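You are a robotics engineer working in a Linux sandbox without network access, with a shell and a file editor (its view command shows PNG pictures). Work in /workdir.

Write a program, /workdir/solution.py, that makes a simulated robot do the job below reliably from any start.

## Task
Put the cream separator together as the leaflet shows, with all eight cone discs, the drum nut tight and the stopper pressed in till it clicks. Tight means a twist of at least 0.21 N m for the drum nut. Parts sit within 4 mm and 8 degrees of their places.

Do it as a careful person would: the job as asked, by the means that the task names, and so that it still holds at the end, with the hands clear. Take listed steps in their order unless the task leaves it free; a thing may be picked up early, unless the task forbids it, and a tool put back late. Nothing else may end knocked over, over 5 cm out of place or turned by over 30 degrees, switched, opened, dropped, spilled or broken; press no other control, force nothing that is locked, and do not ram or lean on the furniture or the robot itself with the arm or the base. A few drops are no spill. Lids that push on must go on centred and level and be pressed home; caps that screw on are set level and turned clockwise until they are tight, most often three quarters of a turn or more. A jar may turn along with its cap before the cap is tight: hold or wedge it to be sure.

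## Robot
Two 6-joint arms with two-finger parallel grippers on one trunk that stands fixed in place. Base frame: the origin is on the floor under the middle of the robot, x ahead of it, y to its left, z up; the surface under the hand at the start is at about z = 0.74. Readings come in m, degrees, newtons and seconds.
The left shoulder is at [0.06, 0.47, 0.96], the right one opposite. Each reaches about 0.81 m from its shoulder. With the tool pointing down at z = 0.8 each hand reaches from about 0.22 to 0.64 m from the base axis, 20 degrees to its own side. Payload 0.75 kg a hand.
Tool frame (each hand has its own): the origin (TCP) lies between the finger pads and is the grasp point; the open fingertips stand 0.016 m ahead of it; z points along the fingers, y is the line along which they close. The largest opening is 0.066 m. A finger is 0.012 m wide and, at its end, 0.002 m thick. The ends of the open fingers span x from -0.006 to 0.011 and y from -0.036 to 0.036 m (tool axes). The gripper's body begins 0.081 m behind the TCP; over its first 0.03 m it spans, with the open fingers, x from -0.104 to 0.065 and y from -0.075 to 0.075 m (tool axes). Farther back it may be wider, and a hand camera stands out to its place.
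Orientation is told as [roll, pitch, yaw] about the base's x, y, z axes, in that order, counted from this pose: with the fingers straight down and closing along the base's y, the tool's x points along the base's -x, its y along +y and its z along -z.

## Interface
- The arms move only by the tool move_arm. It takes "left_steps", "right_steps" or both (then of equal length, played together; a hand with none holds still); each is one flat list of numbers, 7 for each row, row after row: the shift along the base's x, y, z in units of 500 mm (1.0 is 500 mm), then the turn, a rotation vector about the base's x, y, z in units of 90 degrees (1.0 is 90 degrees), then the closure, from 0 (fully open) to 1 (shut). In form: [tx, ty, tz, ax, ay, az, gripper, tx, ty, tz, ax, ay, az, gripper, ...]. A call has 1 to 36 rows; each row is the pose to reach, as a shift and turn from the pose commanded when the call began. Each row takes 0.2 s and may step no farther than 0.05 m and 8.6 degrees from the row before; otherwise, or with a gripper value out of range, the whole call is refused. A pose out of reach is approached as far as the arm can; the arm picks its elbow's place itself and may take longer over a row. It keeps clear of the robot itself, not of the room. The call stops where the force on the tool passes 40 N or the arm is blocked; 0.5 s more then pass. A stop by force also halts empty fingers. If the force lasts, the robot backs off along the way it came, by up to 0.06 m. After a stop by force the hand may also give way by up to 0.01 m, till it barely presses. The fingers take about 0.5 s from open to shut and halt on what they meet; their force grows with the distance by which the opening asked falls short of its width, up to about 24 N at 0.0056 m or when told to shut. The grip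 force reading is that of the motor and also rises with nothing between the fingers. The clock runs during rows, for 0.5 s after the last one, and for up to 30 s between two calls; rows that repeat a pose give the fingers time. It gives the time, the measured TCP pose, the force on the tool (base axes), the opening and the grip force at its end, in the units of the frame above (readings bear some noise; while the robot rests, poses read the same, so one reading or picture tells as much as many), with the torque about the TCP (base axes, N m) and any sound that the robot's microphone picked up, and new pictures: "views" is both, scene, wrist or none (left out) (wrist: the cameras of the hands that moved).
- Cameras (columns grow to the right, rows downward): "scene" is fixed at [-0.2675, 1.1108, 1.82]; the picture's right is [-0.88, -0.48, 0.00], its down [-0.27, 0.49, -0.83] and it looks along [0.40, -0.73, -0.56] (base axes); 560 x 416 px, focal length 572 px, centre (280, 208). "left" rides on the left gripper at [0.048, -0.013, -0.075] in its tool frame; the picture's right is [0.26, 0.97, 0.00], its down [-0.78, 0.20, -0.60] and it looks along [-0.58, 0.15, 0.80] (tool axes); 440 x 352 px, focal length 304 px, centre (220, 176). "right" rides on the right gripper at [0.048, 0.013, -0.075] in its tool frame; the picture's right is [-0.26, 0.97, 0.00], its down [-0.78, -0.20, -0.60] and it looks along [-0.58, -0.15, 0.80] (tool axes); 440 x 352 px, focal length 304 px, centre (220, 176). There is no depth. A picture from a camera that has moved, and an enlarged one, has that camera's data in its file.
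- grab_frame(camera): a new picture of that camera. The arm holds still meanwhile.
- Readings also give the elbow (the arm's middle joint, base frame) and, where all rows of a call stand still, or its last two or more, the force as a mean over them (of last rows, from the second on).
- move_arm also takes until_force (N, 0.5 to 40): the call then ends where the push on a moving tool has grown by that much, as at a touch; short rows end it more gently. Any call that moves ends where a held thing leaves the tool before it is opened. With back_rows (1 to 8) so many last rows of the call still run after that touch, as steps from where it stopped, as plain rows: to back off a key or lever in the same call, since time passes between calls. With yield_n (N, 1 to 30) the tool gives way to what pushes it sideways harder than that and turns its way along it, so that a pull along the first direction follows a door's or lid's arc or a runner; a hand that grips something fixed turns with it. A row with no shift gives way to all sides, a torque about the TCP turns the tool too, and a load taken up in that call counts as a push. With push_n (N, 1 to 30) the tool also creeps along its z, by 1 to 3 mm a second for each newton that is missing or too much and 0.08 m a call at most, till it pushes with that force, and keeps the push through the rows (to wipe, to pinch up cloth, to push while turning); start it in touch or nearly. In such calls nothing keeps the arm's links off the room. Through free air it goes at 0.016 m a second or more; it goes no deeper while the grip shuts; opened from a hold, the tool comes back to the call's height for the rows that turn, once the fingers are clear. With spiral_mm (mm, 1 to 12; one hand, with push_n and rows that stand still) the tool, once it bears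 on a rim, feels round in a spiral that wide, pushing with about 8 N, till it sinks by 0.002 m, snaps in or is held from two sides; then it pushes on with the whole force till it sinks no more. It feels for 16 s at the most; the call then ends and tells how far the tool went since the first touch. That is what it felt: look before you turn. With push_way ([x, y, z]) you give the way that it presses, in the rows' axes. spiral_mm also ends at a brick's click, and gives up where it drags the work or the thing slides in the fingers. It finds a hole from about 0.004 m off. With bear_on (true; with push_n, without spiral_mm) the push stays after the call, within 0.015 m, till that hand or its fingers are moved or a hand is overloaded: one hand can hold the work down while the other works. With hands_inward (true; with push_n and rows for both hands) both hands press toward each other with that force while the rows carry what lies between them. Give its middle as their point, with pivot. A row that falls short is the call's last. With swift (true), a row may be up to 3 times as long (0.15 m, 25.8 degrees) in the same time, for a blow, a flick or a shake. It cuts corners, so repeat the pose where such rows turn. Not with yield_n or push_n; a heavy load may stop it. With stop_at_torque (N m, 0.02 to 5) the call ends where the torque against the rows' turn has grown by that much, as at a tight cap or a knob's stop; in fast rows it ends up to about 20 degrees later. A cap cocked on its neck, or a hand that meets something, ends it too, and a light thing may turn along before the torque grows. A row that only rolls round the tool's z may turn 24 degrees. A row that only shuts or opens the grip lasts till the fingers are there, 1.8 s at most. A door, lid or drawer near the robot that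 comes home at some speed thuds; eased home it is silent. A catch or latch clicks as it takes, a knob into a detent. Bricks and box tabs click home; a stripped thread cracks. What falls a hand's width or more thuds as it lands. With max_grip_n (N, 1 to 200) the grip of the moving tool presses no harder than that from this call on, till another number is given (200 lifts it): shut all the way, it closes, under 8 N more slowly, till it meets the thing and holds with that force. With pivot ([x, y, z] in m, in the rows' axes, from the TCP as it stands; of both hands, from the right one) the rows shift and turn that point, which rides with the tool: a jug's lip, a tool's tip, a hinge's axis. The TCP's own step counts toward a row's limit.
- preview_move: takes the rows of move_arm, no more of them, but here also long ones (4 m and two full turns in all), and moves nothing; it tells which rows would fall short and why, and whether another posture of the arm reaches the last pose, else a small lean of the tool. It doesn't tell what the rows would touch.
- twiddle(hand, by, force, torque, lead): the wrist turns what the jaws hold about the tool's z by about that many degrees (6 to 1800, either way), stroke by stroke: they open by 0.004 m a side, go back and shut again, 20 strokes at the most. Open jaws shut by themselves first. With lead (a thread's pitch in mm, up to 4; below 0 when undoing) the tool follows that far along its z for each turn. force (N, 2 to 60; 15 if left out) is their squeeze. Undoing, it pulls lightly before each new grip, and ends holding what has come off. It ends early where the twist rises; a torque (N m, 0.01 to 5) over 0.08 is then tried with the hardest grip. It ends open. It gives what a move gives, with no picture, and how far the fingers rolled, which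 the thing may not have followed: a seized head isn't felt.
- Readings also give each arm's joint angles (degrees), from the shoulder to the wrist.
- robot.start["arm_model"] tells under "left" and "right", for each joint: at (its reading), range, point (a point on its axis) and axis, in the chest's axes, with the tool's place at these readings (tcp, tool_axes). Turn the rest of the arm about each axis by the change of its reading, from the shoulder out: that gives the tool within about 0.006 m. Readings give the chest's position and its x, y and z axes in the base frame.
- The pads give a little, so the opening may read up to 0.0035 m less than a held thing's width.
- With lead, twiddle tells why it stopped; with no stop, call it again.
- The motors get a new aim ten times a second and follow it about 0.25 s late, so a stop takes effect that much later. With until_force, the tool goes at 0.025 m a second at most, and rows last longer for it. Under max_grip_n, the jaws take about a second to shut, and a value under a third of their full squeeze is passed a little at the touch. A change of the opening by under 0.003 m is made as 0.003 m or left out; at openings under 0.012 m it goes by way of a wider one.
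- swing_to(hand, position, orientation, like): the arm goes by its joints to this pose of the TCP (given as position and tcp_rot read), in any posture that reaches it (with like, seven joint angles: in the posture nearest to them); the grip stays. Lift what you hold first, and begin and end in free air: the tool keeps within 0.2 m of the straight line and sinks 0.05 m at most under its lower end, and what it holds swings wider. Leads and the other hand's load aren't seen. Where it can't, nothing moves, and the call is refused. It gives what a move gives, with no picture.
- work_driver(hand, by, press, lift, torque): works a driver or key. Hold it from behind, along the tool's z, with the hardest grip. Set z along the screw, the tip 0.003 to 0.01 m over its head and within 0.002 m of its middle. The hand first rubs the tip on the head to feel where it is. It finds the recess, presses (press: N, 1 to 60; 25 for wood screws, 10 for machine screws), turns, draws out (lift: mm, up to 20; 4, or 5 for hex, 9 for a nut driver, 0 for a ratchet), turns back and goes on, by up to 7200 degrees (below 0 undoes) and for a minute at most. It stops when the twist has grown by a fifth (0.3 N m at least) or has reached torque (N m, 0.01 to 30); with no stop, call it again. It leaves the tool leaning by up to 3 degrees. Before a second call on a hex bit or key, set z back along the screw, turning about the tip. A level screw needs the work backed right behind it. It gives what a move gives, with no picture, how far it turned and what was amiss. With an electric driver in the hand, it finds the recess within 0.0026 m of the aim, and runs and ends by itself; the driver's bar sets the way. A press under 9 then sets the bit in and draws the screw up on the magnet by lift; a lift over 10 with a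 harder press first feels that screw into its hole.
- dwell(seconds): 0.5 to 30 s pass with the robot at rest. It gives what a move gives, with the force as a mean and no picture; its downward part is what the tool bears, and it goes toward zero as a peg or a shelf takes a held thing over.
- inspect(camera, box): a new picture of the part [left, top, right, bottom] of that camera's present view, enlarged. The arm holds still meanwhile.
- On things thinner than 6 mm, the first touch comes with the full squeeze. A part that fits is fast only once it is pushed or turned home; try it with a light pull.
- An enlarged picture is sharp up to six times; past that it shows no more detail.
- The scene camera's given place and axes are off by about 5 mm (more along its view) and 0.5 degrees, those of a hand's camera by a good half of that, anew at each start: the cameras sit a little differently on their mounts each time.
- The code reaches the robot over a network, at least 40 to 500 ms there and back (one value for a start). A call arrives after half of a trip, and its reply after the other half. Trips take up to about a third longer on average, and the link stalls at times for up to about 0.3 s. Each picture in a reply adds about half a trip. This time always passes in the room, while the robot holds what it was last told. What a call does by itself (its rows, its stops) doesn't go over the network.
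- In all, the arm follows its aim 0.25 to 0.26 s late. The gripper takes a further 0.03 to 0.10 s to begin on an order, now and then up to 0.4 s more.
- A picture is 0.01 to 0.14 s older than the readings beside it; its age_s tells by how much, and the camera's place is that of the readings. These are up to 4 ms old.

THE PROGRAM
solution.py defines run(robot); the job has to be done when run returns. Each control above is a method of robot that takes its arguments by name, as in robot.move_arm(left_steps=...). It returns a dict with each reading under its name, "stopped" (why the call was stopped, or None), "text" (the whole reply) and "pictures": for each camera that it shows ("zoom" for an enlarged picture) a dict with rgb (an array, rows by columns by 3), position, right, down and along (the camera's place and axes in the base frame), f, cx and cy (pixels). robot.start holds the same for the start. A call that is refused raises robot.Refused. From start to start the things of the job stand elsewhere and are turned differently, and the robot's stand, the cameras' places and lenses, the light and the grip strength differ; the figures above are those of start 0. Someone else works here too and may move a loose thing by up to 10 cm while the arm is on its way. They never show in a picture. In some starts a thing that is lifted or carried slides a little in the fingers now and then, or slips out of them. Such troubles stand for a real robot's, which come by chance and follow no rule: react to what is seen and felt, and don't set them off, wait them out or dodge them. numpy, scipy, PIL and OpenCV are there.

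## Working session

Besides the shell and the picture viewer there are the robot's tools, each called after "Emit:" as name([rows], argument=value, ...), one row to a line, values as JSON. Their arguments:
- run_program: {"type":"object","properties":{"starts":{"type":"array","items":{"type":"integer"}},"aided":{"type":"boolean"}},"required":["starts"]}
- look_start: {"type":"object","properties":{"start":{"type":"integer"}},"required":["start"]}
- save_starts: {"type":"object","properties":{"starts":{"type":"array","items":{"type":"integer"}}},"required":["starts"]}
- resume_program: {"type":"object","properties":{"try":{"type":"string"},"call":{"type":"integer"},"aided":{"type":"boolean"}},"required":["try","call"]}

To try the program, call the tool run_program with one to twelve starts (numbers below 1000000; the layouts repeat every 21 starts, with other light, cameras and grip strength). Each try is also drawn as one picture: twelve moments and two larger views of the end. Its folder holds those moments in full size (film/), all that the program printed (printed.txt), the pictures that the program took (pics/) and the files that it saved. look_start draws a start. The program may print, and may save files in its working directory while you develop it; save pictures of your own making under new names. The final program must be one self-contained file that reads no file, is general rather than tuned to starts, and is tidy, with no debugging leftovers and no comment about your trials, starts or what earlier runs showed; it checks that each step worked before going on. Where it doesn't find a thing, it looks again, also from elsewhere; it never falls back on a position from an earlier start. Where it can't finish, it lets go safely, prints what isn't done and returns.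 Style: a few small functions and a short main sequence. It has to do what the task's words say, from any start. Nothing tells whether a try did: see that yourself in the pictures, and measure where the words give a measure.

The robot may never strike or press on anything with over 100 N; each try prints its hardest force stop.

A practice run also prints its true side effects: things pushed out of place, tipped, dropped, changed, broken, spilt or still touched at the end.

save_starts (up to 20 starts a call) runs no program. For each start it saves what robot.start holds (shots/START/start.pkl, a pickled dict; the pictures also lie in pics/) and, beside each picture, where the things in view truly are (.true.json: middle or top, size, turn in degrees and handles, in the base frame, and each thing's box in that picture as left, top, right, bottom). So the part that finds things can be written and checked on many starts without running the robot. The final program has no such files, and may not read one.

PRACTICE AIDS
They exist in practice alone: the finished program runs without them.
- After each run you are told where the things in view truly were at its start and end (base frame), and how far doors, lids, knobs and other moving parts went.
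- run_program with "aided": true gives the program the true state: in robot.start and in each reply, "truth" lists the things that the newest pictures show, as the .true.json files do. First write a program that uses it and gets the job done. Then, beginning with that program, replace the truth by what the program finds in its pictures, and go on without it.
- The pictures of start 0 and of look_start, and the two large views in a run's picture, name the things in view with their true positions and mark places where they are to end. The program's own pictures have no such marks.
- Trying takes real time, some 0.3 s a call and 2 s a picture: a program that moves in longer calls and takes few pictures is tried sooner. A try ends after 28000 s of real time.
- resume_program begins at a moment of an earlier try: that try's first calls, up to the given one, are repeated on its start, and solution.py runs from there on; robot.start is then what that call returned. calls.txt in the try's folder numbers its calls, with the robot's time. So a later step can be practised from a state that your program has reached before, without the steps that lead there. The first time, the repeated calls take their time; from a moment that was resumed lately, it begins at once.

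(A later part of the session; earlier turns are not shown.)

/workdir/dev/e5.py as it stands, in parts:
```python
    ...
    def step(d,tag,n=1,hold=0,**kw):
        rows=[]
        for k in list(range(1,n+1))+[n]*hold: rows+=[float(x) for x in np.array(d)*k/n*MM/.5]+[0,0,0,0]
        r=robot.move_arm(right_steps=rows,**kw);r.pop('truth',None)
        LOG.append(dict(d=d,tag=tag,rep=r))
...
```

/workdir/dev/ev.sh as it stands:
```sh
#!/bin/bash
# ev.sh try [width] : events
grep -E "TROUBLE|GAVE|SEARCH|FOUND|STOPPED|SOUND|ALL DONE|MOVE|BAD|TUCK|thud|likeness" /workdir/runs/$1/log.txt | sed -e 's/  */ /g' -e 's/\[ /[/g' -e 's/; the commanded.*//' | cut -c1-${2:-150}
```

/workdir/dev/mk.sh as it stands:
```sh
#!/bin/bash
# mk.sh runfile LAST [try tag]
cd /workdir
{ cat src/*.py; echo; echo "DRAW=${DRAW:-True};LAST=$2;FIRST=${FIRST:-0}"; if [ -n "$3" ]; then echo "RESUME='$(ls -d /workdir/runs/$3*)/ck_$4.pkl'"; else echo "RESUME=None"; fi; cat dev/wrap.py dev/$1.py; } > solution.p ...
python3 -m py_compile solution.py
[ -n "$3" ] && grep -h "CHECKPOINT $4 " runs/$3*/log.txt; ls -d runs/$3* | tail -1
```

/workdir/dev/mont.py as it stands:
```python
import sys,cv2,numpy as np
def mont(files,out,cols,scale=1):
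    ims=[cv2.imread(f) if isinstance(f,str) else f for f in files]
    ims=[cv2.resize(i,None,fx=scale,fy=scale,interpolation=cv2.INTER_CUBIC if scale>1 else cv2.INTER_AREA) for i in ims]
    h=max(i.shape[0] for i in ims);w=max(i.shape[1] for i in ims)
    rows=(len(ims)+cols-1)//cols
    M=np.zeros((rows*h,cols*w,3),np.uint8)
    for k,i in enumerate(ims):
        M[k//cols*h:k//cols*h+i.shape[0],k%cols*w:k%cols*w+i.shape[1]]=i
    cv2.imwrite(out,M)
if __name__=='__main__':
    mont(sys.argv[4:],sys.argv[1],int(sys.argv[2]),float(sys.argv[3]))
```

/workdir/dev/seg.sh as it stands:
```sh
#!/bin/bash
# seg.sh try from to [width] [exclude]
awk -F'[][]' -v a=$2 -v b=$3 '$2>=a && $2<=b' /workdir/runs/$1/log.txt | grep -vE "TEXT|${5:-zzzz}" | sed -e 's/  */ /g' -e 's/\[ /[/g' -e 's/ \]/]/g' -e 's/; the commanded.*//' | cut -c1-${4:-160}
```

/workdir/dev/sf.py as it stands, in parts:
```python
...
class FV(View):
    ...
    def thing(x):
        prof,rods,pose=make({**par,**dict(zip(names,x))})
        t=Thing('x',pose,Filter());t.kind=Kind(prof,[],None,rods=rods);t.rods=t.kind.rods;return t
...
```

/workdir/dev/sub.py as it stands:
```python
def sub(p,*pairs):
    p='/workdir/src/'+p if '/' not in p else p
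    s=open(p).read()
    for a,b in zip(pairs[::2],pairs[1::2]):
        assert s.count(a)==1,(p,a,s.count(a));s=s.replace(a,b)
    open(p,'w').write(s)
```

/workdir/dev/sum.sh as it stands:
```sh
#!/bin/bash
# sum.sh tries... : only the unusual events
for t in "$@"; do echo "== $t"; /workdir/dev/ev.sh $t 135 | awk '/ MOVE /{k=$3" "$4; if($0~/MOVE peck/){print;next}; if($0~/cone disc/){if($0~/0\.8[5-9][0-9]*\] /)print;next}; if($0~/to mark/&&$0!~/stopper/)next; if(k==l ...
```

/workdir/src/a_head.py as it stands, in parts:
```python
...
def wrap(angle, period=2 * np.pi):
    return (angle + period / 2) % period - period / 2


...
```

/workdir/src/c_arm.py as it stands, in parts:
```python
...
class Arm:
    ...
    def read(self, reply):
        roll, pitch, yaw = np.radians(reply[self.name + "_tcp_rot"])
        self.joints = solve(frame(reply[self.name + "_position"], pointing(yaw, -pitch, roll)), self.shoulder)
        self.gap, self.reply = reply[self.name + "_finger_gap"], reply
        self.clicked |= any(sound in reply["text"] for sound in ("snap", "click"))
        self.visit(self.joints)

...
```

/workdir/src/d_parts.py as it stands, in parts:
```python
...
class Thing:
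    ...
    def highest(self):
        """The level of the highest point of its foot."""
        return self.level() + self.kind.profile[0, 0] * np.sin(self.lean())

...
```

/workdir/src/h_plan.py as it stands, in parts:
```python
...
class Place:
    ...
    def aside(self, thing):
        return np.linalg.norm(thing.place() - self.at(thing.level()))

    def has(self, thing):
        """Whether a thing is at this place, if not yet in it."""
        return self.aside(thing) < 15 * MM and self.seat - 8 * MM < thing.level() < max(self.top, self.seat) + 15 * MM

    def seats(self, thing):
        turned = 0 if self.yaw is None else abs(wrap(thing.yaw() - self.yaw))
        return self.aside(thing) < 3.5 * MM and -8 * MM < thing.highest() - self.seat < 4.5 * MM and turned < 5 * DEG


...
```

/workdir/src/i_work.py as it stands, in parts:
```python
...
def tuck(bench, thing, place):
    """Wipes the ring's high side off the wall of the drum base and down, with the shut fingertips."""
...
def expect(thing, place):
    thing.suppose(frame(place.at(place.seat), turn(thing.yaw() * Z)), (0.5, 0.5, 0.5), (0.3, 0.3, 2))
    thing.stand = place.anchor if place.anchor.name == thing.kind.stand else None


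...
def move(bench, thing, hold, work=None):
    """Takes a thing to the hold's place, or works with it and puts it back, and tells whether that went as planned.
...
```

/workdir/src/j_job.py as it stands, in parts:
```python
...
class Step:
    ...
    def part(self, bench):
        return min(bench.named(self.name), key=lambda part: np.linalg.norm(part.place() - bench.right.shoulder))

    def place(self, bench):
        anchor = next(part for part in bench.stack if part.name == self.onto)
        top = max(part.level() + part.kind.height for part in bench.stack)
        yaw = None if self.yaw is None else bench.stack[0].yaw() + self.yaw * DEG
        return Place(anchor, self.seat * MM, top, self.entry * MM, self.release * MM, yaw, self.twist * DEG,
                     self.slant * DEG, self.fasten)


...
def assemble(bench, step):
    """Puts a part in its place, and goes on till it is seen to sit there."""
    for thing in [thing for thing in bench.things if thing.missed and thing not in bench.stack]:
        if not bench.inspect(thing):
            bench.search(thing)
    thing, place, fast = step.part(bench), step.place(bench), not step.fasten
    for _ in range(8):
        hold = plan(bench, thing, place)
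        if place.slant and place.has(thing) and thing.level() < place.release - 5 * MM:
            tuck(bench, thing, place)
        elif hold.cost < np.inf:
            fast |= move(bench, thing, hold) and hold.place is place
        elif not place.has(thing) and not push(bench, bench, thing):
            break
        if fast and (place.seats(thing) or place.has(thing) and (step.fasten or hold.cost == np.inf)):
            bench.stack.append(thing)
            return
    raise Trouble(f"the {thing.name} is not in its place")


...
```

```bash
cd /workdir; dev/seg.sh 051_start70 170 305 210 'settle|straight| go ' ; python3 dev/mont.py /tmp/m.png 2 0.8 runs/051_start70/look_0111.jpg runs/051_start70/look_0213.jpg runs/051_start70/look_0261.jpg runs/051_start70/look_0301.jpg
```

```text
[170] grip 66.0 -> 65.9 0.1 moved [-2.4 4.3 0.2]
[172] look r free sup 0.39/603 ch [-1.1 -0. 0.2 0. 0.2 -0.] disc carrier rel [198.7 -39.7 0.] lean [0.2 0.] | 
[172] truth [0.672, -0.29, 0.769] [0.74, 0.798] yaw 58.0 tilt 0 est [0.6695, -0.2922, 0.769] 0
[181] look r free sup 0.45/864 ch [-0.6 -0. 0.1 0.1 0.3 -0.] disc carrier rel [198.1 -39.7 0.1] lean [0.5 -0.] | 
[181] truth [0.672, -0.29, 0.769] [0.74, 0.798] yaw 58.0 tilt 0 est [0.6691, -0.2923, 0.7691] 0
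[183] grip 0.0 -> 20.2 33.0 moved [-0.1 0.2 -0.4]
[185] look r held sup 0.48/667 ch [-0.2 0.2 -0. -0.3 0.4 0.1] disc carrier rel [199.4 -41.2 18.2] lean [1.4 0.] | 
[185] truth [0.674, -0.291, 0.787] [0.758, 0.816] yaw 58.0 tilt 0 est [0.6709, -0.2937, 0.7871] 0
[187] look r held sup 0.47/667 ch [-0.1 0. 0.2 -0.2 -0.1 0.] disc carrier rel [-3.4 -14.7 226.9] lean [0.3 0.3] | 
[187] truth [0.469, -0.264, 0.994] [0.965, 1.024] yaw 59.0 tilt 1 est [0.4675, -0.2671, 0.9959] 1
[191] look r held sup 0.46/667 ch [0. -0. -0.1 0. -0. 0.] disc carrier rel [-0.8 0.7 199.7] lean [-0.1 0.1] | 
[191] truth [0.472, -0.249, 0.968] [0.938, 0.997] yaw 59.0 tilt 1 est [0.4699, -0.2518, 0.9687] 1
[207] look r held sup 0.49/565 ch [0. -0. -0.7 0.2 -0.3 -0.] disc carrier rel [1. -0.4 119.9] lean [-0.8 -0.] | ring:0.47/300/7
[207] truth [0.473, -0.25, 0.887] [0.858, 0.917] yaw 59.0 tilt 1 est [0.4713, -0.253, 0.8889] 1
[209] grip 30.2 -> 30.1 0.0 moved [-0.1 -0.6 -1.3]
[211] grip 66.0 -> 65.9 0.0 moved [0.1 -0. 0.4]
[213] look r free sup 0.46/524 ch [-1. -0.5 4.2 0.1 -0.6 0.] disc carrier rel [-0.8 -1. 122.2] lean [-0.6 -0.1] | base:0.46/682/1 ring:0.45/307/3
[213] truth [0.474, -0.25, 0.887] [0.858, 0.916] yaw 59.0 tilt 0 est [0.4699, -0.2535, 0.8912] 1
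[213] MOVED True disc carrier rel [-0.8 -1. 122.2] lean [-0.6 -0.1] yaw 0 aside 1.3 over 4.5
[213] MOVE disc carrier [0.47, -0.254, 0.862] right cost 1.5 tilt 0 side 1 az 24 24 to drum base [0.471, -0.253]
[214] grip 66.0 -> 65.9 0.1 moved [-0.2 -0. 0.2]
[216] look r free sup 0.43/673 ch [-0.2 1.3 0.3 0.2 0.7 -0.4] disc carrier rel [-1. 0.3 122.5] lean [0.1 -0.3] | base:0.49/732/2
[216] truth [0.474, -0.25, 0.887] [0.858, 0.916] yaw 59.0 tilt 0 est [0.47, -0.2524, 0.8915] 0
[222] look r free sup 0.44/883 ch [-0.2 -1.2 0.3 -0.5 -0.4 1.1] disc carrier rel [-1.2 -0.9 122.8] lean [-0.3 0.2] | 
[222] truth [0.474, -0.25, 0.887] [0.858, 0.916] yaw 59.0 tilt 0 est [0.4695, -0.2533, 0.8918] 2
[227] grip 0.0 -> 19.8 32.5 moved [0.2 0.4 -0.1]
[229] look r held sup 0.54/628 ch [0. -0.3 -0.5 0.9 1. -0.] disc carrier rel [-1.2 -0.6 123.6] lean [0.8 1.4] | ring:0.46/374/1
[229] truth [0.474, -0.249, 0.887] [0.858, 0.917] yaw 59.0 tilt 0 est [0.4701, -0.2523, 0.8926] 2
[240] look r held sup 0.53/572 ch [2.8 -0. -0.4 0.1 3.4 0.1] disc carrier rel [-0.9 -0.6 124.3] lean [2.5 1.1] | base:0.37/614/3 ring:0.49/327/1
[240] truth [0.475, -0.249, 0.888] [0.857, 0.918] yaw 60.0 tilt 2 est [0.4712, -0.2525, 0.8933] 1
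[243] look r held sup 0.57/547 ch [-1.5 0.2 3. -0.6 0.5 0.2] disc carrier rel [2.1 0.9 127.4] lean [0.8 -0.4] | base:0.31/587/3 ring:0.44/243/0
[243] truth [0.476, -0.249, 0.893] [0.864, 0.923] yaw 60.0 tilt 1 est [0.4734, -0.2517, 0.8964] 1
[255] look r held sup 0.57/574 ch [0.2 -0.1 0.9 -0.2 1. 0.2] disc carrier rel [1.3 0.4 119.6] lean [0.4 -0.1] | ring:0.50/344/0
[255] truth [0.474, -0.249, 0.887] [0.858, 0.916] yaw 60.0 tilt 0 est [0.4724, -0.2522, 0.8886] 2
[257] grip 29.8 -> 29.9 0.2 moved [0.5 -0.5 -2.]
[259] grip 66.0 -> 65.9 0.0 moved [0.5 -0.1 1.6]
[261] look r free sup 0.56/590 ch [-2. -0.6 7.9 -0.9 -0.6 -0.6] disc carrier rel [-1.6 -0.9 125.9] lean [-0.6 0.9] | base:0.41/726/1
[261] truth [0.474, -0.249, 0.887] [0.858, 0.916] yaw 60.0 tilt 0 est [0.4692, -0.2529, 0.8949] 1
[261] MOVED True disc carrier rel [-1.6 -0.9 125.9] lean [-0.6 0.9] yaw 0 aside 2.2 over 8.5
[261] MOVE disc carrier [0.469, -0.253, 0.866] right cost 1.5 tilt 0 side 1 az 24 24 to drum base [0.472, -0.253]
[262] grip 66.0 -> 65.9 0.1 moved [-0.1 0.1 0.2]
[264] look r free sup 0.51/686 ch [0.1 0.4 0.8 -0.1 0.4 -0.1] disc carrier rel [-1.5 -0.5 126.7] lean [-0.2 1.] | base:0.49/794/1
[264] truth [0.474, -0.249, 0.887] [0.858, 0.916] yaw 60.0 tilt 0 est [0.4694, -0.2524, 0.8957] 1
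[267] look r free sup 0.48/903 ch [0.1 -0. -0.2 0.2 -0.9 1.5] disc carrier rel [-1.5 -0.5 126.5] lean [-1.1 0.8] | ring:0.48/291/1
[267] truth [0.474, -0.249, 0.887] [0.858, 0.916] yaw 60.0 tilt 0 est [0.469, -0.2525, 0.8955] 2
[268] grip 0.0 -> 19.8 32.6 moved [-0.2 -0.1 -0.2]
[270] look r held sup 0.53/663 ch [0.9 1.3 2.6 -1. 1. -0.1] disc carrier rel [-2.2 0.1 126.2] lean [1.5 -0.3] | base:0.44/682/6
[270] truth [0.475, -0.249, 0.889] [0.859, 0.919] yaw 61.0 tilt 1 est [0.4696, -0.2525, 0.8952] 4
[284] look r held sup 0.54/536 ch [3.4 0.1 -1.8 -0.5 4.5 0.3] disc carrier rel [-1.4 -0.2 125.9] lean [3.4 1.] | base:0.30/677/2
[284] truth [0.476, -0.249, 0.888] [0.856, 0.92] yaw 60.0 tilt 4 est [0.4713, -0.2521, 0.8949] 3
[287] look r held sup 0.58/567 ch [-2.5 -1. 4.2 1. 0.1 0.3] disc carrier rel [2. 0.1 127.7] lean [0. 1.2] | base:0.31/671/1 ring:0.49/211/0
[287] truth [0.475, -0.249, 0.894] [0.864, 0.924] yaw 60.0 tilt 1 est [0.473, -0.2517, 0.8967] 3
[295] look r held sup 0.49/593 ch [0. -0.1 0.7 -0.1 0.6 0.1] disc carrier rel [1.5 -0.2 120.] lean [0. 0.] | 
[295] truth [0.474, -0.25, 0.887] [0.858, 0.916] yaw 60.0 tilt 0 est [0.4725, -0.2526, 0.889] 2
[297] grip 29.8 -> 29.9 0.1 moved [1.1 0.4 -0.]
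[299] grip 66.0 -> 65.9 0.1 moved [0.6 0. 0.9]
[301] look r free sup 0.57/598 ch [-3.1 -1. 10. -0.1 0. -2.1] disc carrier rel [-2.6 -1.3 128.] lean [0. 0.1] | base:0.42/768/1
[301] truth [0.474, -0.25, 0.887] [0.858, 0.916] yaw 60.0 tilt 0 est [0.4685, -0.2537, 0.897] 0
[301] MOVED True disc carrier rel [-2.6 -1.3 128.] lean [0. 0.1] yaw -0 aside 3.4 over 10.1
[301] MOVE disc carrier [0.468, -0.254, 0.868] right cost 1.5 tilt 0 side 1 az 24 24 to drum base [0.472, -0.253]
[302] grip 66.0 -> 65.9 0.1 moved [-0.3 -0.1 0.1]
[304] look r free sup 0.51/700 ch [0.6 0.8 -0.3 -0.1 0.1 0.2] disc carrier rel [-2. -0.6 127.8] lean [0.1 0.2] | base:0.48/812/1
[304] truth [0.474, -0.25, 0.887] [0.858, 0.916] yaw 60.0 tilt 0 est [0.4692, -0.2529, 0.8968] 1
```

View /tmp/m.png

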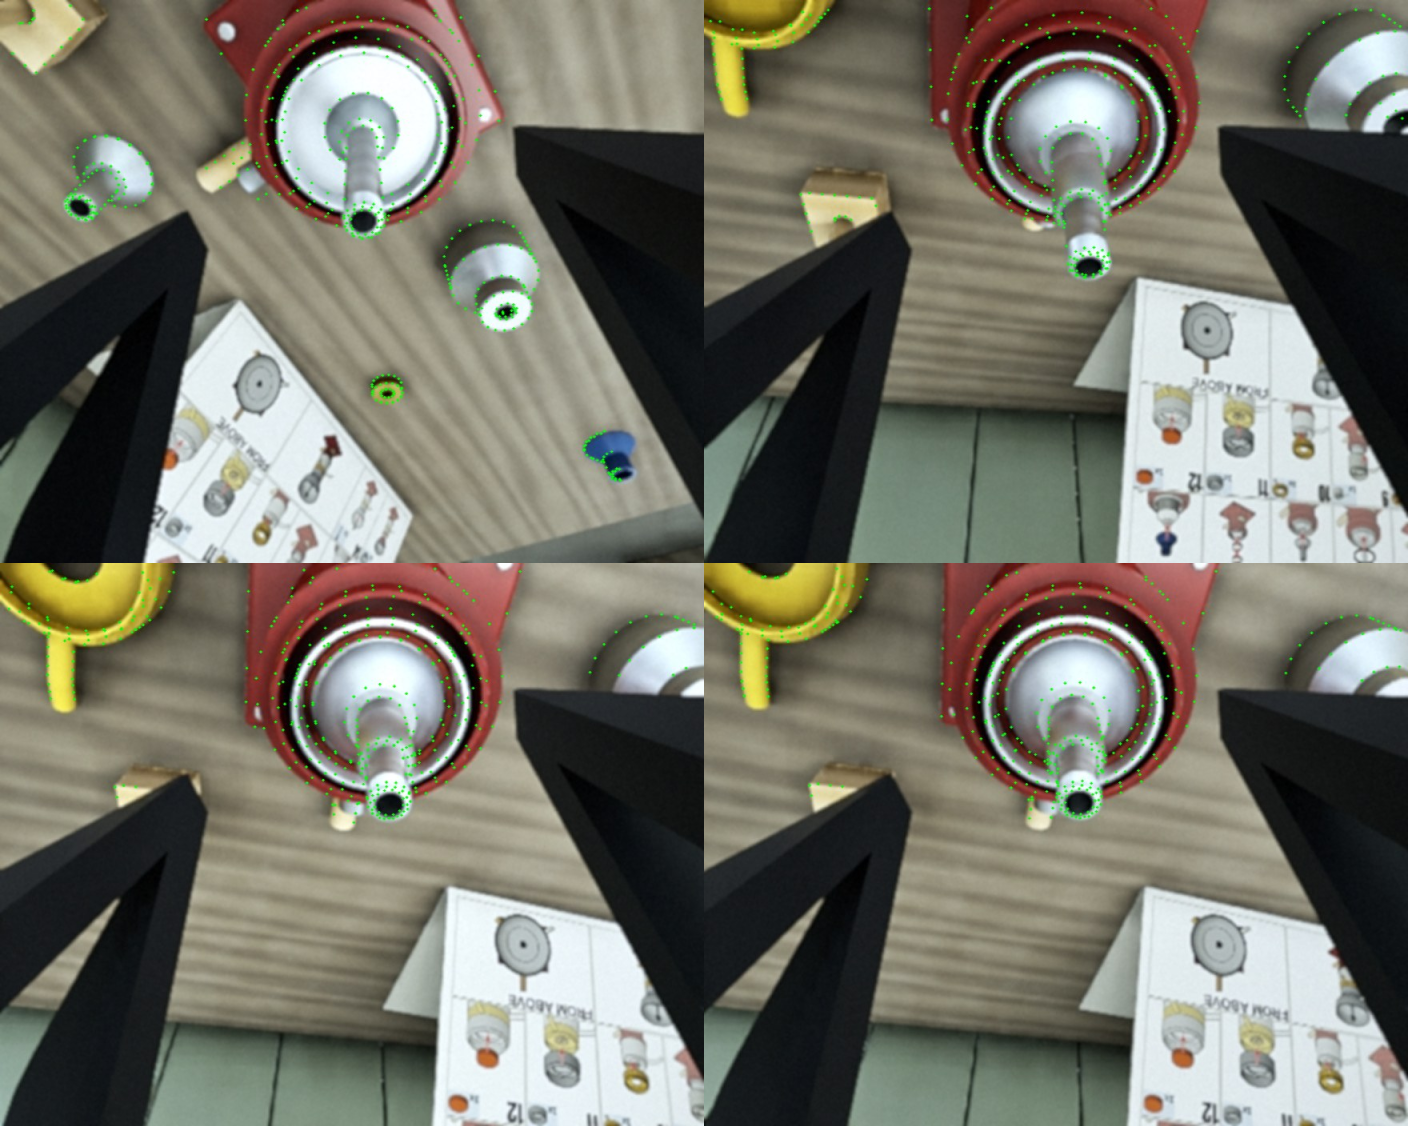

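```bash
cd /workdir; cat > /tmp/e.py <<'EOF'
exec(open('/workdir/dev/sub.py').read())
sub('h_plan.py','''    def seats(self, thing):
        turned = 0 if self.yaw is None else abs(wrap(thing.yaw() - self.yaw))
        return self.aside(thing) < 3.5 * MM and -8 * MM < thing.highest() - self.seat < 4.5 * MM and turned < 5 * DEG
''','''    def seats(self, thing, settings=1):
        """Whether a thing is seen in this place. The oftener it has been set there, the less its seeming height counts."""
        turned = 0 if self.yaw is None else abs(wrap(thing.yaw() - self.yaw))
        margin = (2.5 + 2 * np.clip(settings, 1, 4)) * MM
        return self.has(thing) and self.aside(thing) < 3.5 * MM and thing.highest() < self.seat + margin and turned < 5 * DEG
''')
sub('j_job.py','''    thing, place, fast = step.part(bench), step.place(bench), not step.fasten
''','''    thing, place, settings = step.part(bench), step.place(bench), 0
''','''            tuck(bench, thing, place)
''','''            tuck(bench, thing, place)
            settings += 0.5
''','''            fast |= move(bench, thing, hold) and hold.place is place
''','''            settings += move(bench, thing, hold) and hold.place is place
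''','''        if fast and (place.seats(thing) or place.has(thing) and (step.fasten or hold.cost == np.inf)):
            bench.stack.append(thing)
''','''        if place.has(thing) and (settings if step.fasten else place.seats(thing, settings) or hold.cost == np.inf):
            if not place.seats(thing):
                expect(thing, place)
            bench.stack.append(thing)
''')
EOF
python3 /tmp/e.py; dev/mk.sh r1 20
```

```text
runs/053_start0
```

Emit:
run_program(starts=[73,77,78,79,81,82], aided=true)

```text
start 73: the program ran to its end; ended at 1293 s after 685 calls; force stops 0; side effects: none; picture: runs/054_start73/film.png
truly, at the start (base frame, m): drum base middle [0.29, -0.007, 0.787], turned -144.0 degrees; sealing ring middle [0.342, -0.119, 0.754], turned -90.0 degrees; disc carrier middle [0.59, 0.064, 0.769], turned 10.0 degrees; cone disc middle [0.288, 0.375, 0.771], turned -94.0 degrees; cone disc middle [0.281, 0.289, 0.771], turned -94.0 degrees; cone disc middle [0.275, 0.204, 0.771], turned -94.0 degrees; cone disc middle [0.268, 0.118, 0.771], turned -94.0 degrees; cone disc middle [0.373, 0.369, 0.771], turned -94.0 degrees; cone disc middle [0.367, 0.283, 0.771], turned -94.0 degrees; cone disc middle [0.361, 0.197, 0.771], turned -94.0 degrees; cone disc middle [0.354, 0.111, 0.771], turned -94.0 degrees; necked top disc middle [0.573, 0.311, 0.759], turned 114.0 degrees; drum hood middle [0.474, 0.282, 0.777], turned -111.0 degrees; skim milk spout middle [0.285, -0.319, 0.779], turned -101.0 degrees; cream spout middle [0.532, -0.284, 0.756], turned -85.0 degrees; float chamber middle [0.414, -0.53, 0.76], turned 134.0 degrees
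truly, at the end (base frame, m): drum base middle [0.473, -0.05, 0.897], turned 179.0 degrees; drum hood middle [0.473, -0.051, 0.899], turned 97.0 degrees; skim milk spout middle [0.285, -0.319, 0.779], turned -101.0 degrees; cream spout middle [0.532, -0.284, 0.756], turned -85.0 degrees; float chamber middle [0.414, -0.53, 0.76], turned 134.0 degrees; milk float middle [0.622, 0.175, 0.749], turned 47.0 degrees; milk tank middle [0.728, -0.354, 0.785], turned -82.0 degrees; drum nut middle [0.583, -0.022, 0.746], turned 11.0 degrees; tank stopper middle [0.678, -0.172, 0.795], turned -110.0 degrees; drying board middle [0.32, 0.244, 0.762], turned -94.0 degrees

start 77: the program ran to its end; ended at 1801 s after 1049 calls; force stops 0; side effects: none; picture: runs/054_start77/film.png
truly, at the start (base frame, m): drum base middle [0.314, -0.208, 0.787], turned -72.0 degrees; sealing ring middle [0.306, -0.319, 0.754], turned -86.0 degrees; disc carrier middle [0.609, -0.323, 0.769], turned -54.0 degrees; cone disc middle [0.259, 0.166, 0.771], turned -86.0 degrees; cone disc middle [0.265, 0.08, 0.771], turned -86.0 degrees; cone disc middle [0.272, -0.006, 0.771], turned -86.0 degrees; cone disc middle [0.278, -0.092, 0.771], turned -86.0 degrees; cone disc middle [0.345, 0.172, 0.771], turned -86.0 degrees; cone disc middle [0.351, 0.086, 0.771], turned -86.0 degrees; cone disc middle [0.358, 0.001, 0.771], turned -86.0 degrees; cone disc middle [0.364, -0.085, 0.771], turned -86.0 degrees; necked top disc middle [0.494, -0.011, 0.759], turned -108.0 degrees; drum hood middle [0.564, 0.165, 0.777], turned -54.0 degrees; skim milk spout middle [0.305, -0.464, 0.779], turned -87.0 degrees; cream spout middle [0.438, -0.465, 0.756], turned -88.0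 degrees; float chamber middle [0.334, -0.683, 0.76], turned 45.0 degrees
truly, at the end (base frame, m): drum hood middle [0.474, -0.25, 0.899], turned -123.0 degrees; skim milk spout middle [0.452, -0.221, 0.893], turned 127.0 degrees; cream spout middle [0.457, -0.272, 0.942], turned -126.0 degrees; float chamber middle [0.473, -0.251, 0.972], turned 152.0 degrees; milk tank middle [0.473, -0.251, 1.031], turned 115.0 degrees; drum nut middle [0.473, -0.25, 0.943], turned -12.0 degrees; tank stopper middle [0.473, -0.251, 1.05], turned -120.0 degrees; seal rest middle [0.305, -0.32, 0.746], turned 4.0 degrees

start 78: the program ran to its end; ended at 2402 s after 1277 calls; force stops 0; side effects: none; picture: runs/054_start78/film.png
truly, at the start (base frame, m): drum base middle [0.299, -0.221, 0.787], turned -101.0 degrees; sealing ring middle [0.358, -0.331, 0.754], turned -64.0 degrees; disc carrier middle [0.556, 0.038, 0.769], turned -97.0 degrees; cone disc middle [0.329, 0.171, 0.771], turned -94.0 degrees; cone disc middle [0.324, 0.085, 0.771], turned -94.0 degrees; cone disc middle [0.318, -0.001, 0.771], turned -94.0 degrees; cone disc middle [0.313, -0.086, 0.771], turned -94.0 degrees; cone disc middle [0.415, 0.166, 0.771], turned -94.0 degrees; cone disc middle [0.409, 0.08, 0.771], turned -94.0 degrees; cone disc middle [0.404, -0.006, 0.771], turned -94.0 degrees; cone disc middle [0.399, -0.092, 0.771], turned -94.0 degrees; necked top disc middle [0.538, 0.141, 0.759], turned -71.0 degrees; drum hood middle [0.523, -0.058, 0.777], turned 45.0 degrees; skim milk spout middle [0.316, -0.513, 0.779], turned -95.0 degrees; cream spout middle [0.458, -0.507, 0.756], turned -85.0 degrees; float chamber middle [0.498, -0.792, 0.76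], turned 89.0 degrees
truly, at the end (base frame, m): necked top disc middle [0.522, -0.3, 0.912], turned 156.0 degrees; drum hood middle [0.523, -0.299, 0.899], turned 113.0 degrees; skim milk spout middle [0.501, -0.271, 0.893], turned 125.0 degrees; cream spout middle [0.507, -0.323, 0.942], turned -125.0 degrees; float chamber middle [0.522, -0.301, 0.972], turned 137.0 degrees; milk tank middle [0.522, -0.301, 1.031], turned 61.0 degrees; drum nut middle [0.523, -0.3, 0.943], turned 163.0 degrees; tank stopper middle [0.522, -0.301, 1.05], turned -159.0 degrees; seal rest middle [0.358, -0.331, 0.746], turned 26.0 degrees
solution.py:351: RuntimeWarning: divide by zero encountered in scalar divide
  self.play([self.joints + best * min(1, 6 * DEG / np.abs(best).max())])

start 79: the program ran to its end; ended at 841 s after 320 calls; force stops 0; side effects: none; picture: runs/054_start79/film.png
truly, at the start (base frame, m): drum base middle [0.305, -0.119, 0.787], turned -102.0 degrees; sealing ring middle [0.347, -0.263, 0.754], turned -119.0 degrees; disc carrier middle [0.698, -0.203, 0.769], turned 6.0 degrees; cone disc middle [0.301, 0.255, 0.771], turned -90.0 degrees; cone disc middle [0.301, 0.169, 0.771], turned -90.0 degrees; cone disc middle [0.3, 0.083, 0.771], turned -90.0 degrees; cone disc middle [0.3, -0.003, 0.771], turned -90.0 degrees; cone disc middle [0.387, 0.254, 0.771], turned -90.0 degrees; cone disc middle [0.387, 0.168, 0.771], turned -90.0 degrees; cone disc middle [0.386, 0.082, 0.771], turned -90.0 degrees; cone disc middle [0.386, -0.004, 0.771], turned -90.0 degrees; necked top disc middle [0.528, 0.118, 0.759], turned 178.0 degrees; drum hood middle [0.556, 0.01, 0.777], turned 174.0 degrees; skim milk spout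 middle [0.34, -0.44, 0.779], turned -99.0 degrees; cream spout middle [0.507, -0.445, 0.756], turned -93.0 degrees; float chamber middle [0.39, -0.632, 0.76], turned -21.0 degrees
truly, at the end (base frame, m): drum base middle [0.523, -0.2, 0.897], turned -86.0 degrees; sealing ring middle [0.523, -0.2, 0.86], turned -116.0 degrees; disc carrier middle [0.867, -0.181, 0.758], turned -171.0 degrees; cone disc middle [0.301, 0.255, 0.771], turned -90.0 degrees; cone disc middle [0.301, 0.169, 0.771], turned -90.0 degrees; cone disc middle [0.3, 0.083, 0.771], turned -90.0 degrees; cone disc middle [0.3, -0.003, 0.771], turned -90.0 degrees; cone disc middle [0.387, 0.254, 0.771], turned -90.0 degrees; cone disc middle [0.387, 0.168, 0.771], turned -90.0 degrees; cone disc middle [0.386, 0.082, 0.771], turned -90.0 degrees; cone disc middle [0.386, -0.004, 0.771], turned -90.0 degrees; necked top disc middle [0.528, 0.118, 0.759], turned 178.0 degrees; drum hood middle [0.556, 0.01, 0.777], turned 174.0 degrees; skim milk spout middle [0.34, -0.44, 0.779], turned -99.0 degrees; cream spout middle [0.507, -0.445, 0.756], turned -93.0 degrees; float chamber middle [0.39, -0.632, 0.76], turned -21.0 degrees

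start 81: the program ran to its end; ended at 2649 s after 1391 calls; force stops 0; side effects: sep tap on the floor; picture: runs/054_start81/film.png
truly, at the start (base frame, m): drum base middle [0.327, 0.006, 0.787], turned -59.0 degrees; sealing ring middle [0.318, -0.105, 0.754], turned -84.0 degrees; disc carrier middle [0.556, 0.163, 0.769], turned -36.0 degrees; cone disc middle [0.272, 0.404, 0.771], turned -88.0 degrees; cone disc middle [0.275, 0.318, 0.771], turned -88.0 degrees; cone disc middle [0.277, 0.232, 0.771], turned -88.0 degrees; cone disc middle [0.358, 0.406, 0.771], turned -88.0 degrees; cone disc middle [0.36, 0.32, 0.771], turned -88.0 degrees; cone disc middle [0.363, 0.234, 0.771], turned -88.0 degrees; cone disc middle [0.365, 0.148, 0.771], turned -88.0 degrees; necked top disc middle [0.667, -0.089, 0.759], turned 15.0 degrees; drum hood middle [0.465, 0.334, 0.777], turned 6.0 degrees; skim milk spout middle [0.273, -0.261, 0.779], turned -87.0 degrees; cream spout middle [0.528, -0.29, 0.756], turned 108.0 degrees; float chamber middle [0.34, -0.57, 0.76], turned -29.0 degrees; milk float middle [0.455, 0.08, 0.749], turned 65.0 degrees
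truly, at the end (base frame, m): drum base middle [0.473, -0.05, 0.897], turned -1.0 degrees; drum hood middle [0.474, -0.05, 0.899], turned 74.0 degrees; skim milk spout middle [0.273, -0.261, 0.779], turned -87.0 degrees; cream spout middle [0.528, -0.29, 0.756], turned 108.0 degrees; float chamber middle [0.34, -0.57, 0.76], turned -29.0 degrees; milk float middle [0.455, 0.08, 0.749], turned 65.0 degrees; milk tank middle [0.531, -0.519, 0.785], turned 99.0 degrees; drum nut middle [0.473, -0.05, 0.943], turned -82.0 degrees; drying board middle [0.319, 0.276, 0.762], turned -88.0 degrees

start 82: the program ran to its end; ended at 2217 s after 1148 calls; force stops 0; side effects: none; picture: runs/054_start82/film.png
truly, at the start (base frame, m): drum base middle [0.289, -0.158, 0.787], turned -81.0 degrees; sealing ring middle [0.304, -0.352, 0.754], turned -118.0 degrees; disc carrier middle [0.651, -0.211, 0.769], turned 83.0 degrees; cone disc middle [0.296, 0.211, 0.771], turned -91.0 degrees; cone disc middle [0.295, 0.125, 0.771], turned -91.0 degrees; cone disc middle [0.294, 0.039, 0.771], turned -91.0 degrees; cone disc middle [0.293, -0.047, 0.771], turned -91.0 degrees; cone disc middle [0.382, 0.21, 0.771], turned -91.0 degrees; cone disc middle [0.381, 0.124, 0.771], turned -91.0 degrees; cone disc middle [0.38, 0.038, 0.771], turned -91.0 degrees; cone disc middle [0.379, -0.048, 0.771], turned -91.0 degrees; necked top disc middle [0.572, 0.056, 0.759], turned -69.0 degrees; drum hood middle [0.507, 0.175, 0.777], turned -170.0 degrees; skim milk spout middle [0.284, -0.529, 0.779], turned -75.0 degrees; cream spout middle [0.513, -0.445, 0.756], turned -80.0 degrees; float chamber middle [0.47, -0.663, 0.76], turned 156.0 degrees
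truly, at the end (base frame, m): drum hood middle [0.474, -0.25, 0.899], turned 124.0 degrees; skim milk spout middle [0.451, -0.221, 0.893], turned 126.0 degrees; cream spout middle [0.456, -0.273, 0.942], turned -125.0 degrees; float chamber middle [0.472, -0.251, 0.972], turned -144.0 degrees; milk tank middle [0.472, -0.252, 1.031], turned 117.0 degrees; tank stopper middle [0.472, -0.252, 1.05], turned -85.0 degrees; seal rest middle [0.304, -0.352, 0.746], turned -28.0 degrees
```

```bash
cd /workdir; dev/sum.sh 054_start73 054_start79 054_start81
```

```text
== 054_start73
[681] GAVE UP the drum nut is not in its place
== 054_start79
[154] MOVE disc carrier [0.706, -0.201, 0.74] right cost 8.0 tilt 38 side 1 az 36 60 to drum base [0.53, -0.199]
[173] STOPPED stopped in row 9 (right hand): the held thing left the tool
[173] SOUND thud
[173] TEXT heard: thud | stopped in row 9 (right hand): the held thing left the tool
[173] TROUBLE the right arm stopped: stopped in row 9 (right hand): the held thing left the tool
[174] TROUBLE the disc carrier has slipped out
[180] look r free BAD sup 0.18/548 ch [0. 0. 0. 0. 0. 0.] disc carrier rel [0. -0.1 118. ] lean [0. 0.] | 
[182] MOVED False disc carrier rel [-2.6 -3. 116.7] lean [-17.8 7. ] yaw 24 aside 3.9 over 8.4
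[182] MOVE disc carrier [0.528, -0.201, 0.857] right cost 1.7 tilt 10 side 1 az 348 348 to drum base [0.53, -0.198]
[185] look r free BAD sup 0.12/678 ch [0. 0. -0. 0. 0. 0.] disc carrier rel [-2.6 -3. 116.7] lean [-17.8 7. ] | 
[185] TROUBLE the disc carrier is not where it was
[190] look r free BAD sup 0.15/554 ch [0. 0. 0. 0. 0. 0.] disc carrier rel [-0. -0.1 118. ] lean [0. 0.] | 
[192] SEARCH disc carrier [0.528, -0.201, 0.856]
[202] FOUND disc carrier [0.456, -0.187, 0.768]
[202] MOVED False disc carrier rel [-74.7 11.5 27.9] lean [-54.8 -0.3] yaw 0 aside 75.7 over -62.4
[202] MOVE disc carrier [0.456, -0.187, 0.768] right cost 7.5 tilt -55 side 1 az 0 132 to drum base [0.53, -0.198]
[206] look r free BAD sup 0.06/622 ch [0. 0. -0. -0. 0. -0.] disc carrier rel [-74.6 11.5 27.9] lean [-54.8 -0.3] | hous:0.43
[206] TROUBLE the disc carrier is not where it was
[211] look r free BAD sup 0.11/640 ch [0. 0. 0. 0. 0. 0.] disc carrier rel [-74.7 11.5 27.9] lean [0. 0.] | 
[213] look r free BAD sup 0.05/596 ch [0. 0. 0. 0. 0. 0.] disc carrier rel [-74.7 11.5 27.9] lean [0. 0.] | 
[215] look r free BAD sup 0.17/639 ch [0. 0. 0. 0. 0. 0.] disc carrier rel [-74.7 11.5 27.9] lean [0. 0.] | 
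[215] SEARCH disc carrier [0.456, -0.187, 0.768]
[315] GAVE UP the disc carrier was not found
== 054_start81
[526] MOVE necked disc [0.665, -0.083, 0.739] right cost 5.5 tilt 45 side 1 az 36 0 to drum base [0.471, -0.045]
[529] look r free BAD sup 0.08/432 ch [0. 0. 0. 0. 0. 0.] necked disc rel [194.7 -37. -0.7] lean [0.2 -0. ] | 
[529] TROUBLE the necked disc is not where it was
[534] look r free BAD sup 0.06/514 ch [0. 0. 0. 0. 0. 0.] necked disc rel [194.7 -37. -0.7] lean [0. 0.] | 
[536] look r free BAD sup 0.04/583 ch [0. 0. 0. 0. 0. 0.] necked disc rel [194.7 -37. -0.7] lean [0. 0.] | 
[539] MOVED False necked disc rel [186.3 -12.1 24. ] lean [5.1 4.6] yaw -1 aside 186.6 over -126.5
[539] MOVE necked disc [0.657, -0.058, 0.764] right cost 6.2 tilt 55 side 1 az 48 96 to drum base [0.471, -0.045]
[551] look r free BAD sup 0.15/445 ch [0. 0. 0. 0. 0. 0.] necked disc rel [183. -3.2 22.7] lean [5.1 4.9] | 
[551] TROUBLE the necked disc is not where it was
[556] look r free BAD sup 0.08/521 ch [0. 0. 0. 0. 0. 0.] necked disc rel [186.3 -12.1 24. ] lean [0. 0.] | 
[558] look r free BAD sup 0.09/592 ch [0. 0. 0. 0. 0. 0.] necked disc rel [186.3 -12.1 24. ] lean [0. 0.] | 
[560] SEARCH necked disc [0.667, -0.036, 0.753]
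[570] FOUND necked disc [0.679, -0.012, 0.74]
[570] MOVED False necked disc rel [208.6 33.9 -0.5] lean [0.3 -0.1] yaw -0 aside 211.2 over -154.3
[570] MOVE stopper [0.691, -0.196, 0.745] right cost 9.7 tilt 50 side 1 az 48 48 to mark [0.701, -0.036]
[610] SOUND thud
[610] TEXT heard: thud
[612] MOVED laydown [0.377, -0.759, 0.75] [-17.7 -54.4]
[614] look r free BAD sup 0.18/302 ch [0. 0. 0. 0. 0. 0.] stopper rel [-75.1 -656.9 5.9] lean [-17.7 -54.4] | 
[616] look r free BAD sup 0.06/264 ch [0. 0. 0. 0. 0. 0.] stopper rel [-75.1 -656.9 5.9] lean [-17.7 -54.4] | 
[618] look r free BAD sup 0.11/299 ch [0. 0. 0. 0. 0. 0.] stopper rel [-75.1 -656.9 5.9] lean [-17.7 -54.4] | 
[618] SEARCH stopper [0.395, -0.703, 0.746]
[628] look r free BAD sup 0.14/275 ch [0. 0. 0. 0. 0. 0.] stopper rel [-184.6 -887. 5.9] lean [56.3 9.9] | 
[630] look r free BAD sup 0.12/275 ch [0. 0. 0. 0. 0. 0.] stopper rel [-184.6 -887. 5.9] lean [56.3 9.9] | 
[632] look r free BAD sup 0.12/277 ch [0. 0. 0. 0. 0. 0.] stopper rel [-184.6 -887. 5.9] lean [56.3 9.9] | 
[688] look r free BAD sup 0.18/270 ch [0. 0. 0. 0. 0. 0.] stopper rel [178.2 -887.4 5.9] lean [-57.1 1.7] | 
[690] look r free BAD sup 0.28/286 ch [0. 0. 0. 0. 0. 0.] stopper rel [178.2 -887.4 5.9] lean [-57.1 1.7] | 
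[692] look r free BAD sup 0.15/243 ch [0. 0. 0. 0. 0. 0.] stopper rel [178.2 -887.4 5.9] lean [-57.1 1.7] | 
[714] look r free BAD sup 0.27/282 ch [0. 0. 0. 0. 0. 0.] stopper rel [178.2 -887.3 5.9] lean [-57.1 1.7] | 
[716] FOUND stopper [0.641, -0.939, 0.743]
[719] MOVE necked disc [0.638, 0.021, 0.739] left cost 5.8 tilt 50 side 1 az 324 348 to drum base [0.471, -0.045]
[983] STOPPED stopped in row 9 (right hand): the torque grew by the amount asked
[996] STOPPED stopped in row 11 (right hand): the held thing left the tool
[996] TROUBLE the right arm stopped: stopped in row 11 (right hand): the held thing left the tool
[1002] MOVED False drum nut rel [-0.1 0.3 197.6] lean [-0.4 -0.3] yaw -61 aside 0.5 over 0.2
[1002] MOVE drum nut [0.47, -0.045, 0.938] right cost 1.4 tilt 20 side 1 az 84 84 to drum base [0.471, -0.045]
[1021] STOPPED stopped in row 6 (right hand): the torque grew by the amount asked
[1035] STOPPED stopped in row 15 (right hand): the held thing left the tool
[1035] TROUBLE the right arm stopped: stopped in row 15 (right hand): the held thing left the tool
[1041] MOVED False drum nut rel [0.2 0.6 197.7] lean [-1.4 -0.3] yaw -82 aside 0.2 over 0.6
[1041] MOVE drum nut [0.471, -0.045, 0.938] right cost 1.5 tilt 20 side 1 az 84 84 to drum base [0.471, -0.045]
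[1059] STOPPED stopped in row 6 (right hand): the torque grew by the amount asked
[1077] STOPPED stopped in row 4 (right hand): the torque grew by the amount asked
[1083] look r free BAD sup 0.50/423 ch [0. 0. 0. 0. 0. 0.] drum nut rel [2.8 1. 208.5] lean [0. 0.] | peg:0.25/150/1
[1083] TROUBLE the drum nut is not where it was
[1088] MOVED False drum nut rel [0.3 1. 196.7] lean [-0.6 -1.5] yaw -0 aside 0.5 over -0.3
[1088] MOVE drum nut [0.471, -0.045, 0.937] right cost 1.5 tilt 20 side 1 az 84 84 to drum base [0.471, -0.045]
[1109] STOPPED stopped in row 6 (right hand): the torque grew by the amount asked
[1133] STOPPED stopped in row 3 (right hand): the torque grew by the amount asked
[1144] TROUBLE the fingers missed the drum nut
[1150] MOVED False drum nut rel [0.5 1.1 196.8] lean [-0.9 -1.5] yaw 1 aside 0.5 over -0.3
[1150] MOVE drum nut [0.471, -0.044, 0.937] right cost 1.5 tilt 20 side 1 az 84 84 to drum base [0.471, -0.045]
[1176] STOPPED stopped in row 7 (right hand): the torque grew by the amount asked
[1194] STOPPED stopped in row 4 (right hand): the torque grew by the amount asked
[1206] TROUBLE the fingers missed the drum nut
[1212] MOVED False drum nut rel [0.5 1. 197. ] lean [-0.6 -1.7] yaw -4 aside 0.4 over -0.0
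[1212] MOVE drum nut [0.471, -0.044, 0.937] right cost 1.6 tilt 20 side 1 az 84 84 to drum base [0.471, -0.045]
[1239] STOPPED stopped in row 6 (right hand): the torque grew by the amount asked
[1257] STOPPED stopped in row 3 (right hand): the torque grew by the amount asked
[1263] look r free BAD sup 0.52/415 ch [0. 0. 0. 0. 0. 0.] drum nut rel [2.6 0.4 207.3] lean [0. 0.] | peg:0.32/102/1
[1263] TROUBLE the drum nut is not where it was
[1268] MOVED False drum nut rel [0.3 0.7 197.1] lean [-0.5 -1.5] yaw -1 aside 0.2 over 0.0
[1268] MOVE drum nut [0.471, -0.045, 0.937] left cost 1.6 tilt 45 side 1 az 348 348 to drum base [0.471, -0.045]
[1298] STOPPED stopped in row 3 (left hand): the torque grew by the amount asked
[1316] STOPPED stopped in row 17 (right hand): the held thing left the tool
[1316] TROUBLE the right arm stopped: stopped in row 17 (right hand): the held thing left the tool
[1322] MOVED False drum nut rel [0.4 0.6 197.9] lean [-1.2 -0.9] yaw -96 aside 0.1 over 0.8
[1322] MOVE drum nut [0.471, -0.045, 0.938] left cost 1.6 tilt 45 side 1 az 348 348 to drum base [0.471, -0.045]
[1376] STOPPED stopped in row 4 (right hand): the torque grew by the amount asked
[1382] look r free BAD sup 0.49/420 ch [0. 0. 0. 0. 0. 0.] drum nut rel [2.9 0.4 207.5] lean [0. 0.] | peg:0.35/128/1
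[1382] TROUBLE the drum nut is not where it was
[1387] MOVED False drum nut rel [0.5 1.1 197.4] lean [-0.7 -1.6] yaw -1 aside 0.5 over 0.4
[1387] GAVE UP the drum nut is not in its place
```

```bash
cd /workdir; dev/sum.sh 054_start77 054_start78 054_start82
```

```text
== 054_start77
[748] STOPPED stopped in row 18 (right hand): the torque grew by the amount asked
[760] STOPPED stopped in row 9 (right hand): the torque grew by the amount asked
[1019] MOVE peck 262.2
[1038] SOUND snap
[1045] ALL DONE
== 054_start78
[46] MOVE stopper [0.668, -0.419, 0.744] right cost 29.2 tilt 20 side 1 az 48 12 to mark [0.694, -0.346]
[87] MOVED laydown [0.357, -0.759, 0.75] [-17.7 -54.4]
[92] MOVE stopper [0.377, -0.708, 0.745] right cost 14.6 tilt -48 side 1 az 72 252 to mark [0.674, -0.3]
[134] MOVED laydown [0.357, -0.759, 0.75] [-17.7 -54.4]
[298] MOVE disc carrier [0.558, 0.031, 0.74] right cost 5.7 tilt 38 side 1 az 36 288 to drum base [0.526, -0.308]
[931] STOPPED stopped in row 18 (right hand): the torque grew by the amount asked
[941] STOPPED stopped in row 8 (right hand): the torque grew by the amount asked
[1131] look r free BAD sup 0.08/310 ch [0. 0. 0. 0. 0. 0.] bowl rel [228.5 -384.9 -0.9] lean [0.3 -0.7] | 
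[1131] TROUBLE the bowl is not where it was
[1136] look r free BAD sup 0.04/596 ch [0. 0. 0. 0. 0. 0.] bowl rel [228.5 -384.9 -0.9] lean [0. 0.] | 
[1138] look r free BAD sup 0.11/751 ch [0. 0. 0. 0. 0. 0.] bowl rel [228.5 -384.9 -0.9] lean [0. 0.] | 
[1140] look r free BAD sup 0.06/445 ch [0. 0. 0. 0. 0. 0.] bowl rel [228.5 -384.9 -0.9] lean [0. 0.] | 
[1140] SEARCH bowl [0.754, -0.692, 0.739]
[1150] FOUND bowl [0.746, -0.601, 0.739]
[1150] MOVED False bowl rel [221.1 -293.9 -1.4] lean [0.7 -0.2] yaw -1 aside 367.4 over -247.0
[1171] look r held BAD sup 0.00/0 ch [0. 0. 0. 0. 0. 0.] bowl rel [216.2 -291.7 9. ] lean [1.6 -0.6] | 
[1173] look r held BAD sup 0.00/0 ch [0. 0. 0. 0. 0. 0.] bowl rel [6.4 -0.8 278.2] lean [-1.6 -0.1] | 
[1175] look r held BAD sup 0.00/0 ch [0. 0. 0. 0. 0. 0.] bowl rel [0.4 -0.6 259.9] lean [-0.4 -0. ] | 
[1188] look r held BAD sup 0.00/0 ch [0. 0. 0. 0. 0. 0.] bowl rel [1.6 -0.6 247.7] lean [-0.7 -0.1] | 
[1250] MOVE peck 263.4
[1266] SOUND snap
[1273] ALL DONE
== 054_start82
[890] STOPPED stopped in row 22 (right hand): the torque grew by the amount asked
[900] STOPPED stopped in row 5 (right hand): the torque grew by the amount asked
[1121] MOVE peck 263.6
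[1137] SOUND snap
[1144] ALL DONE
```

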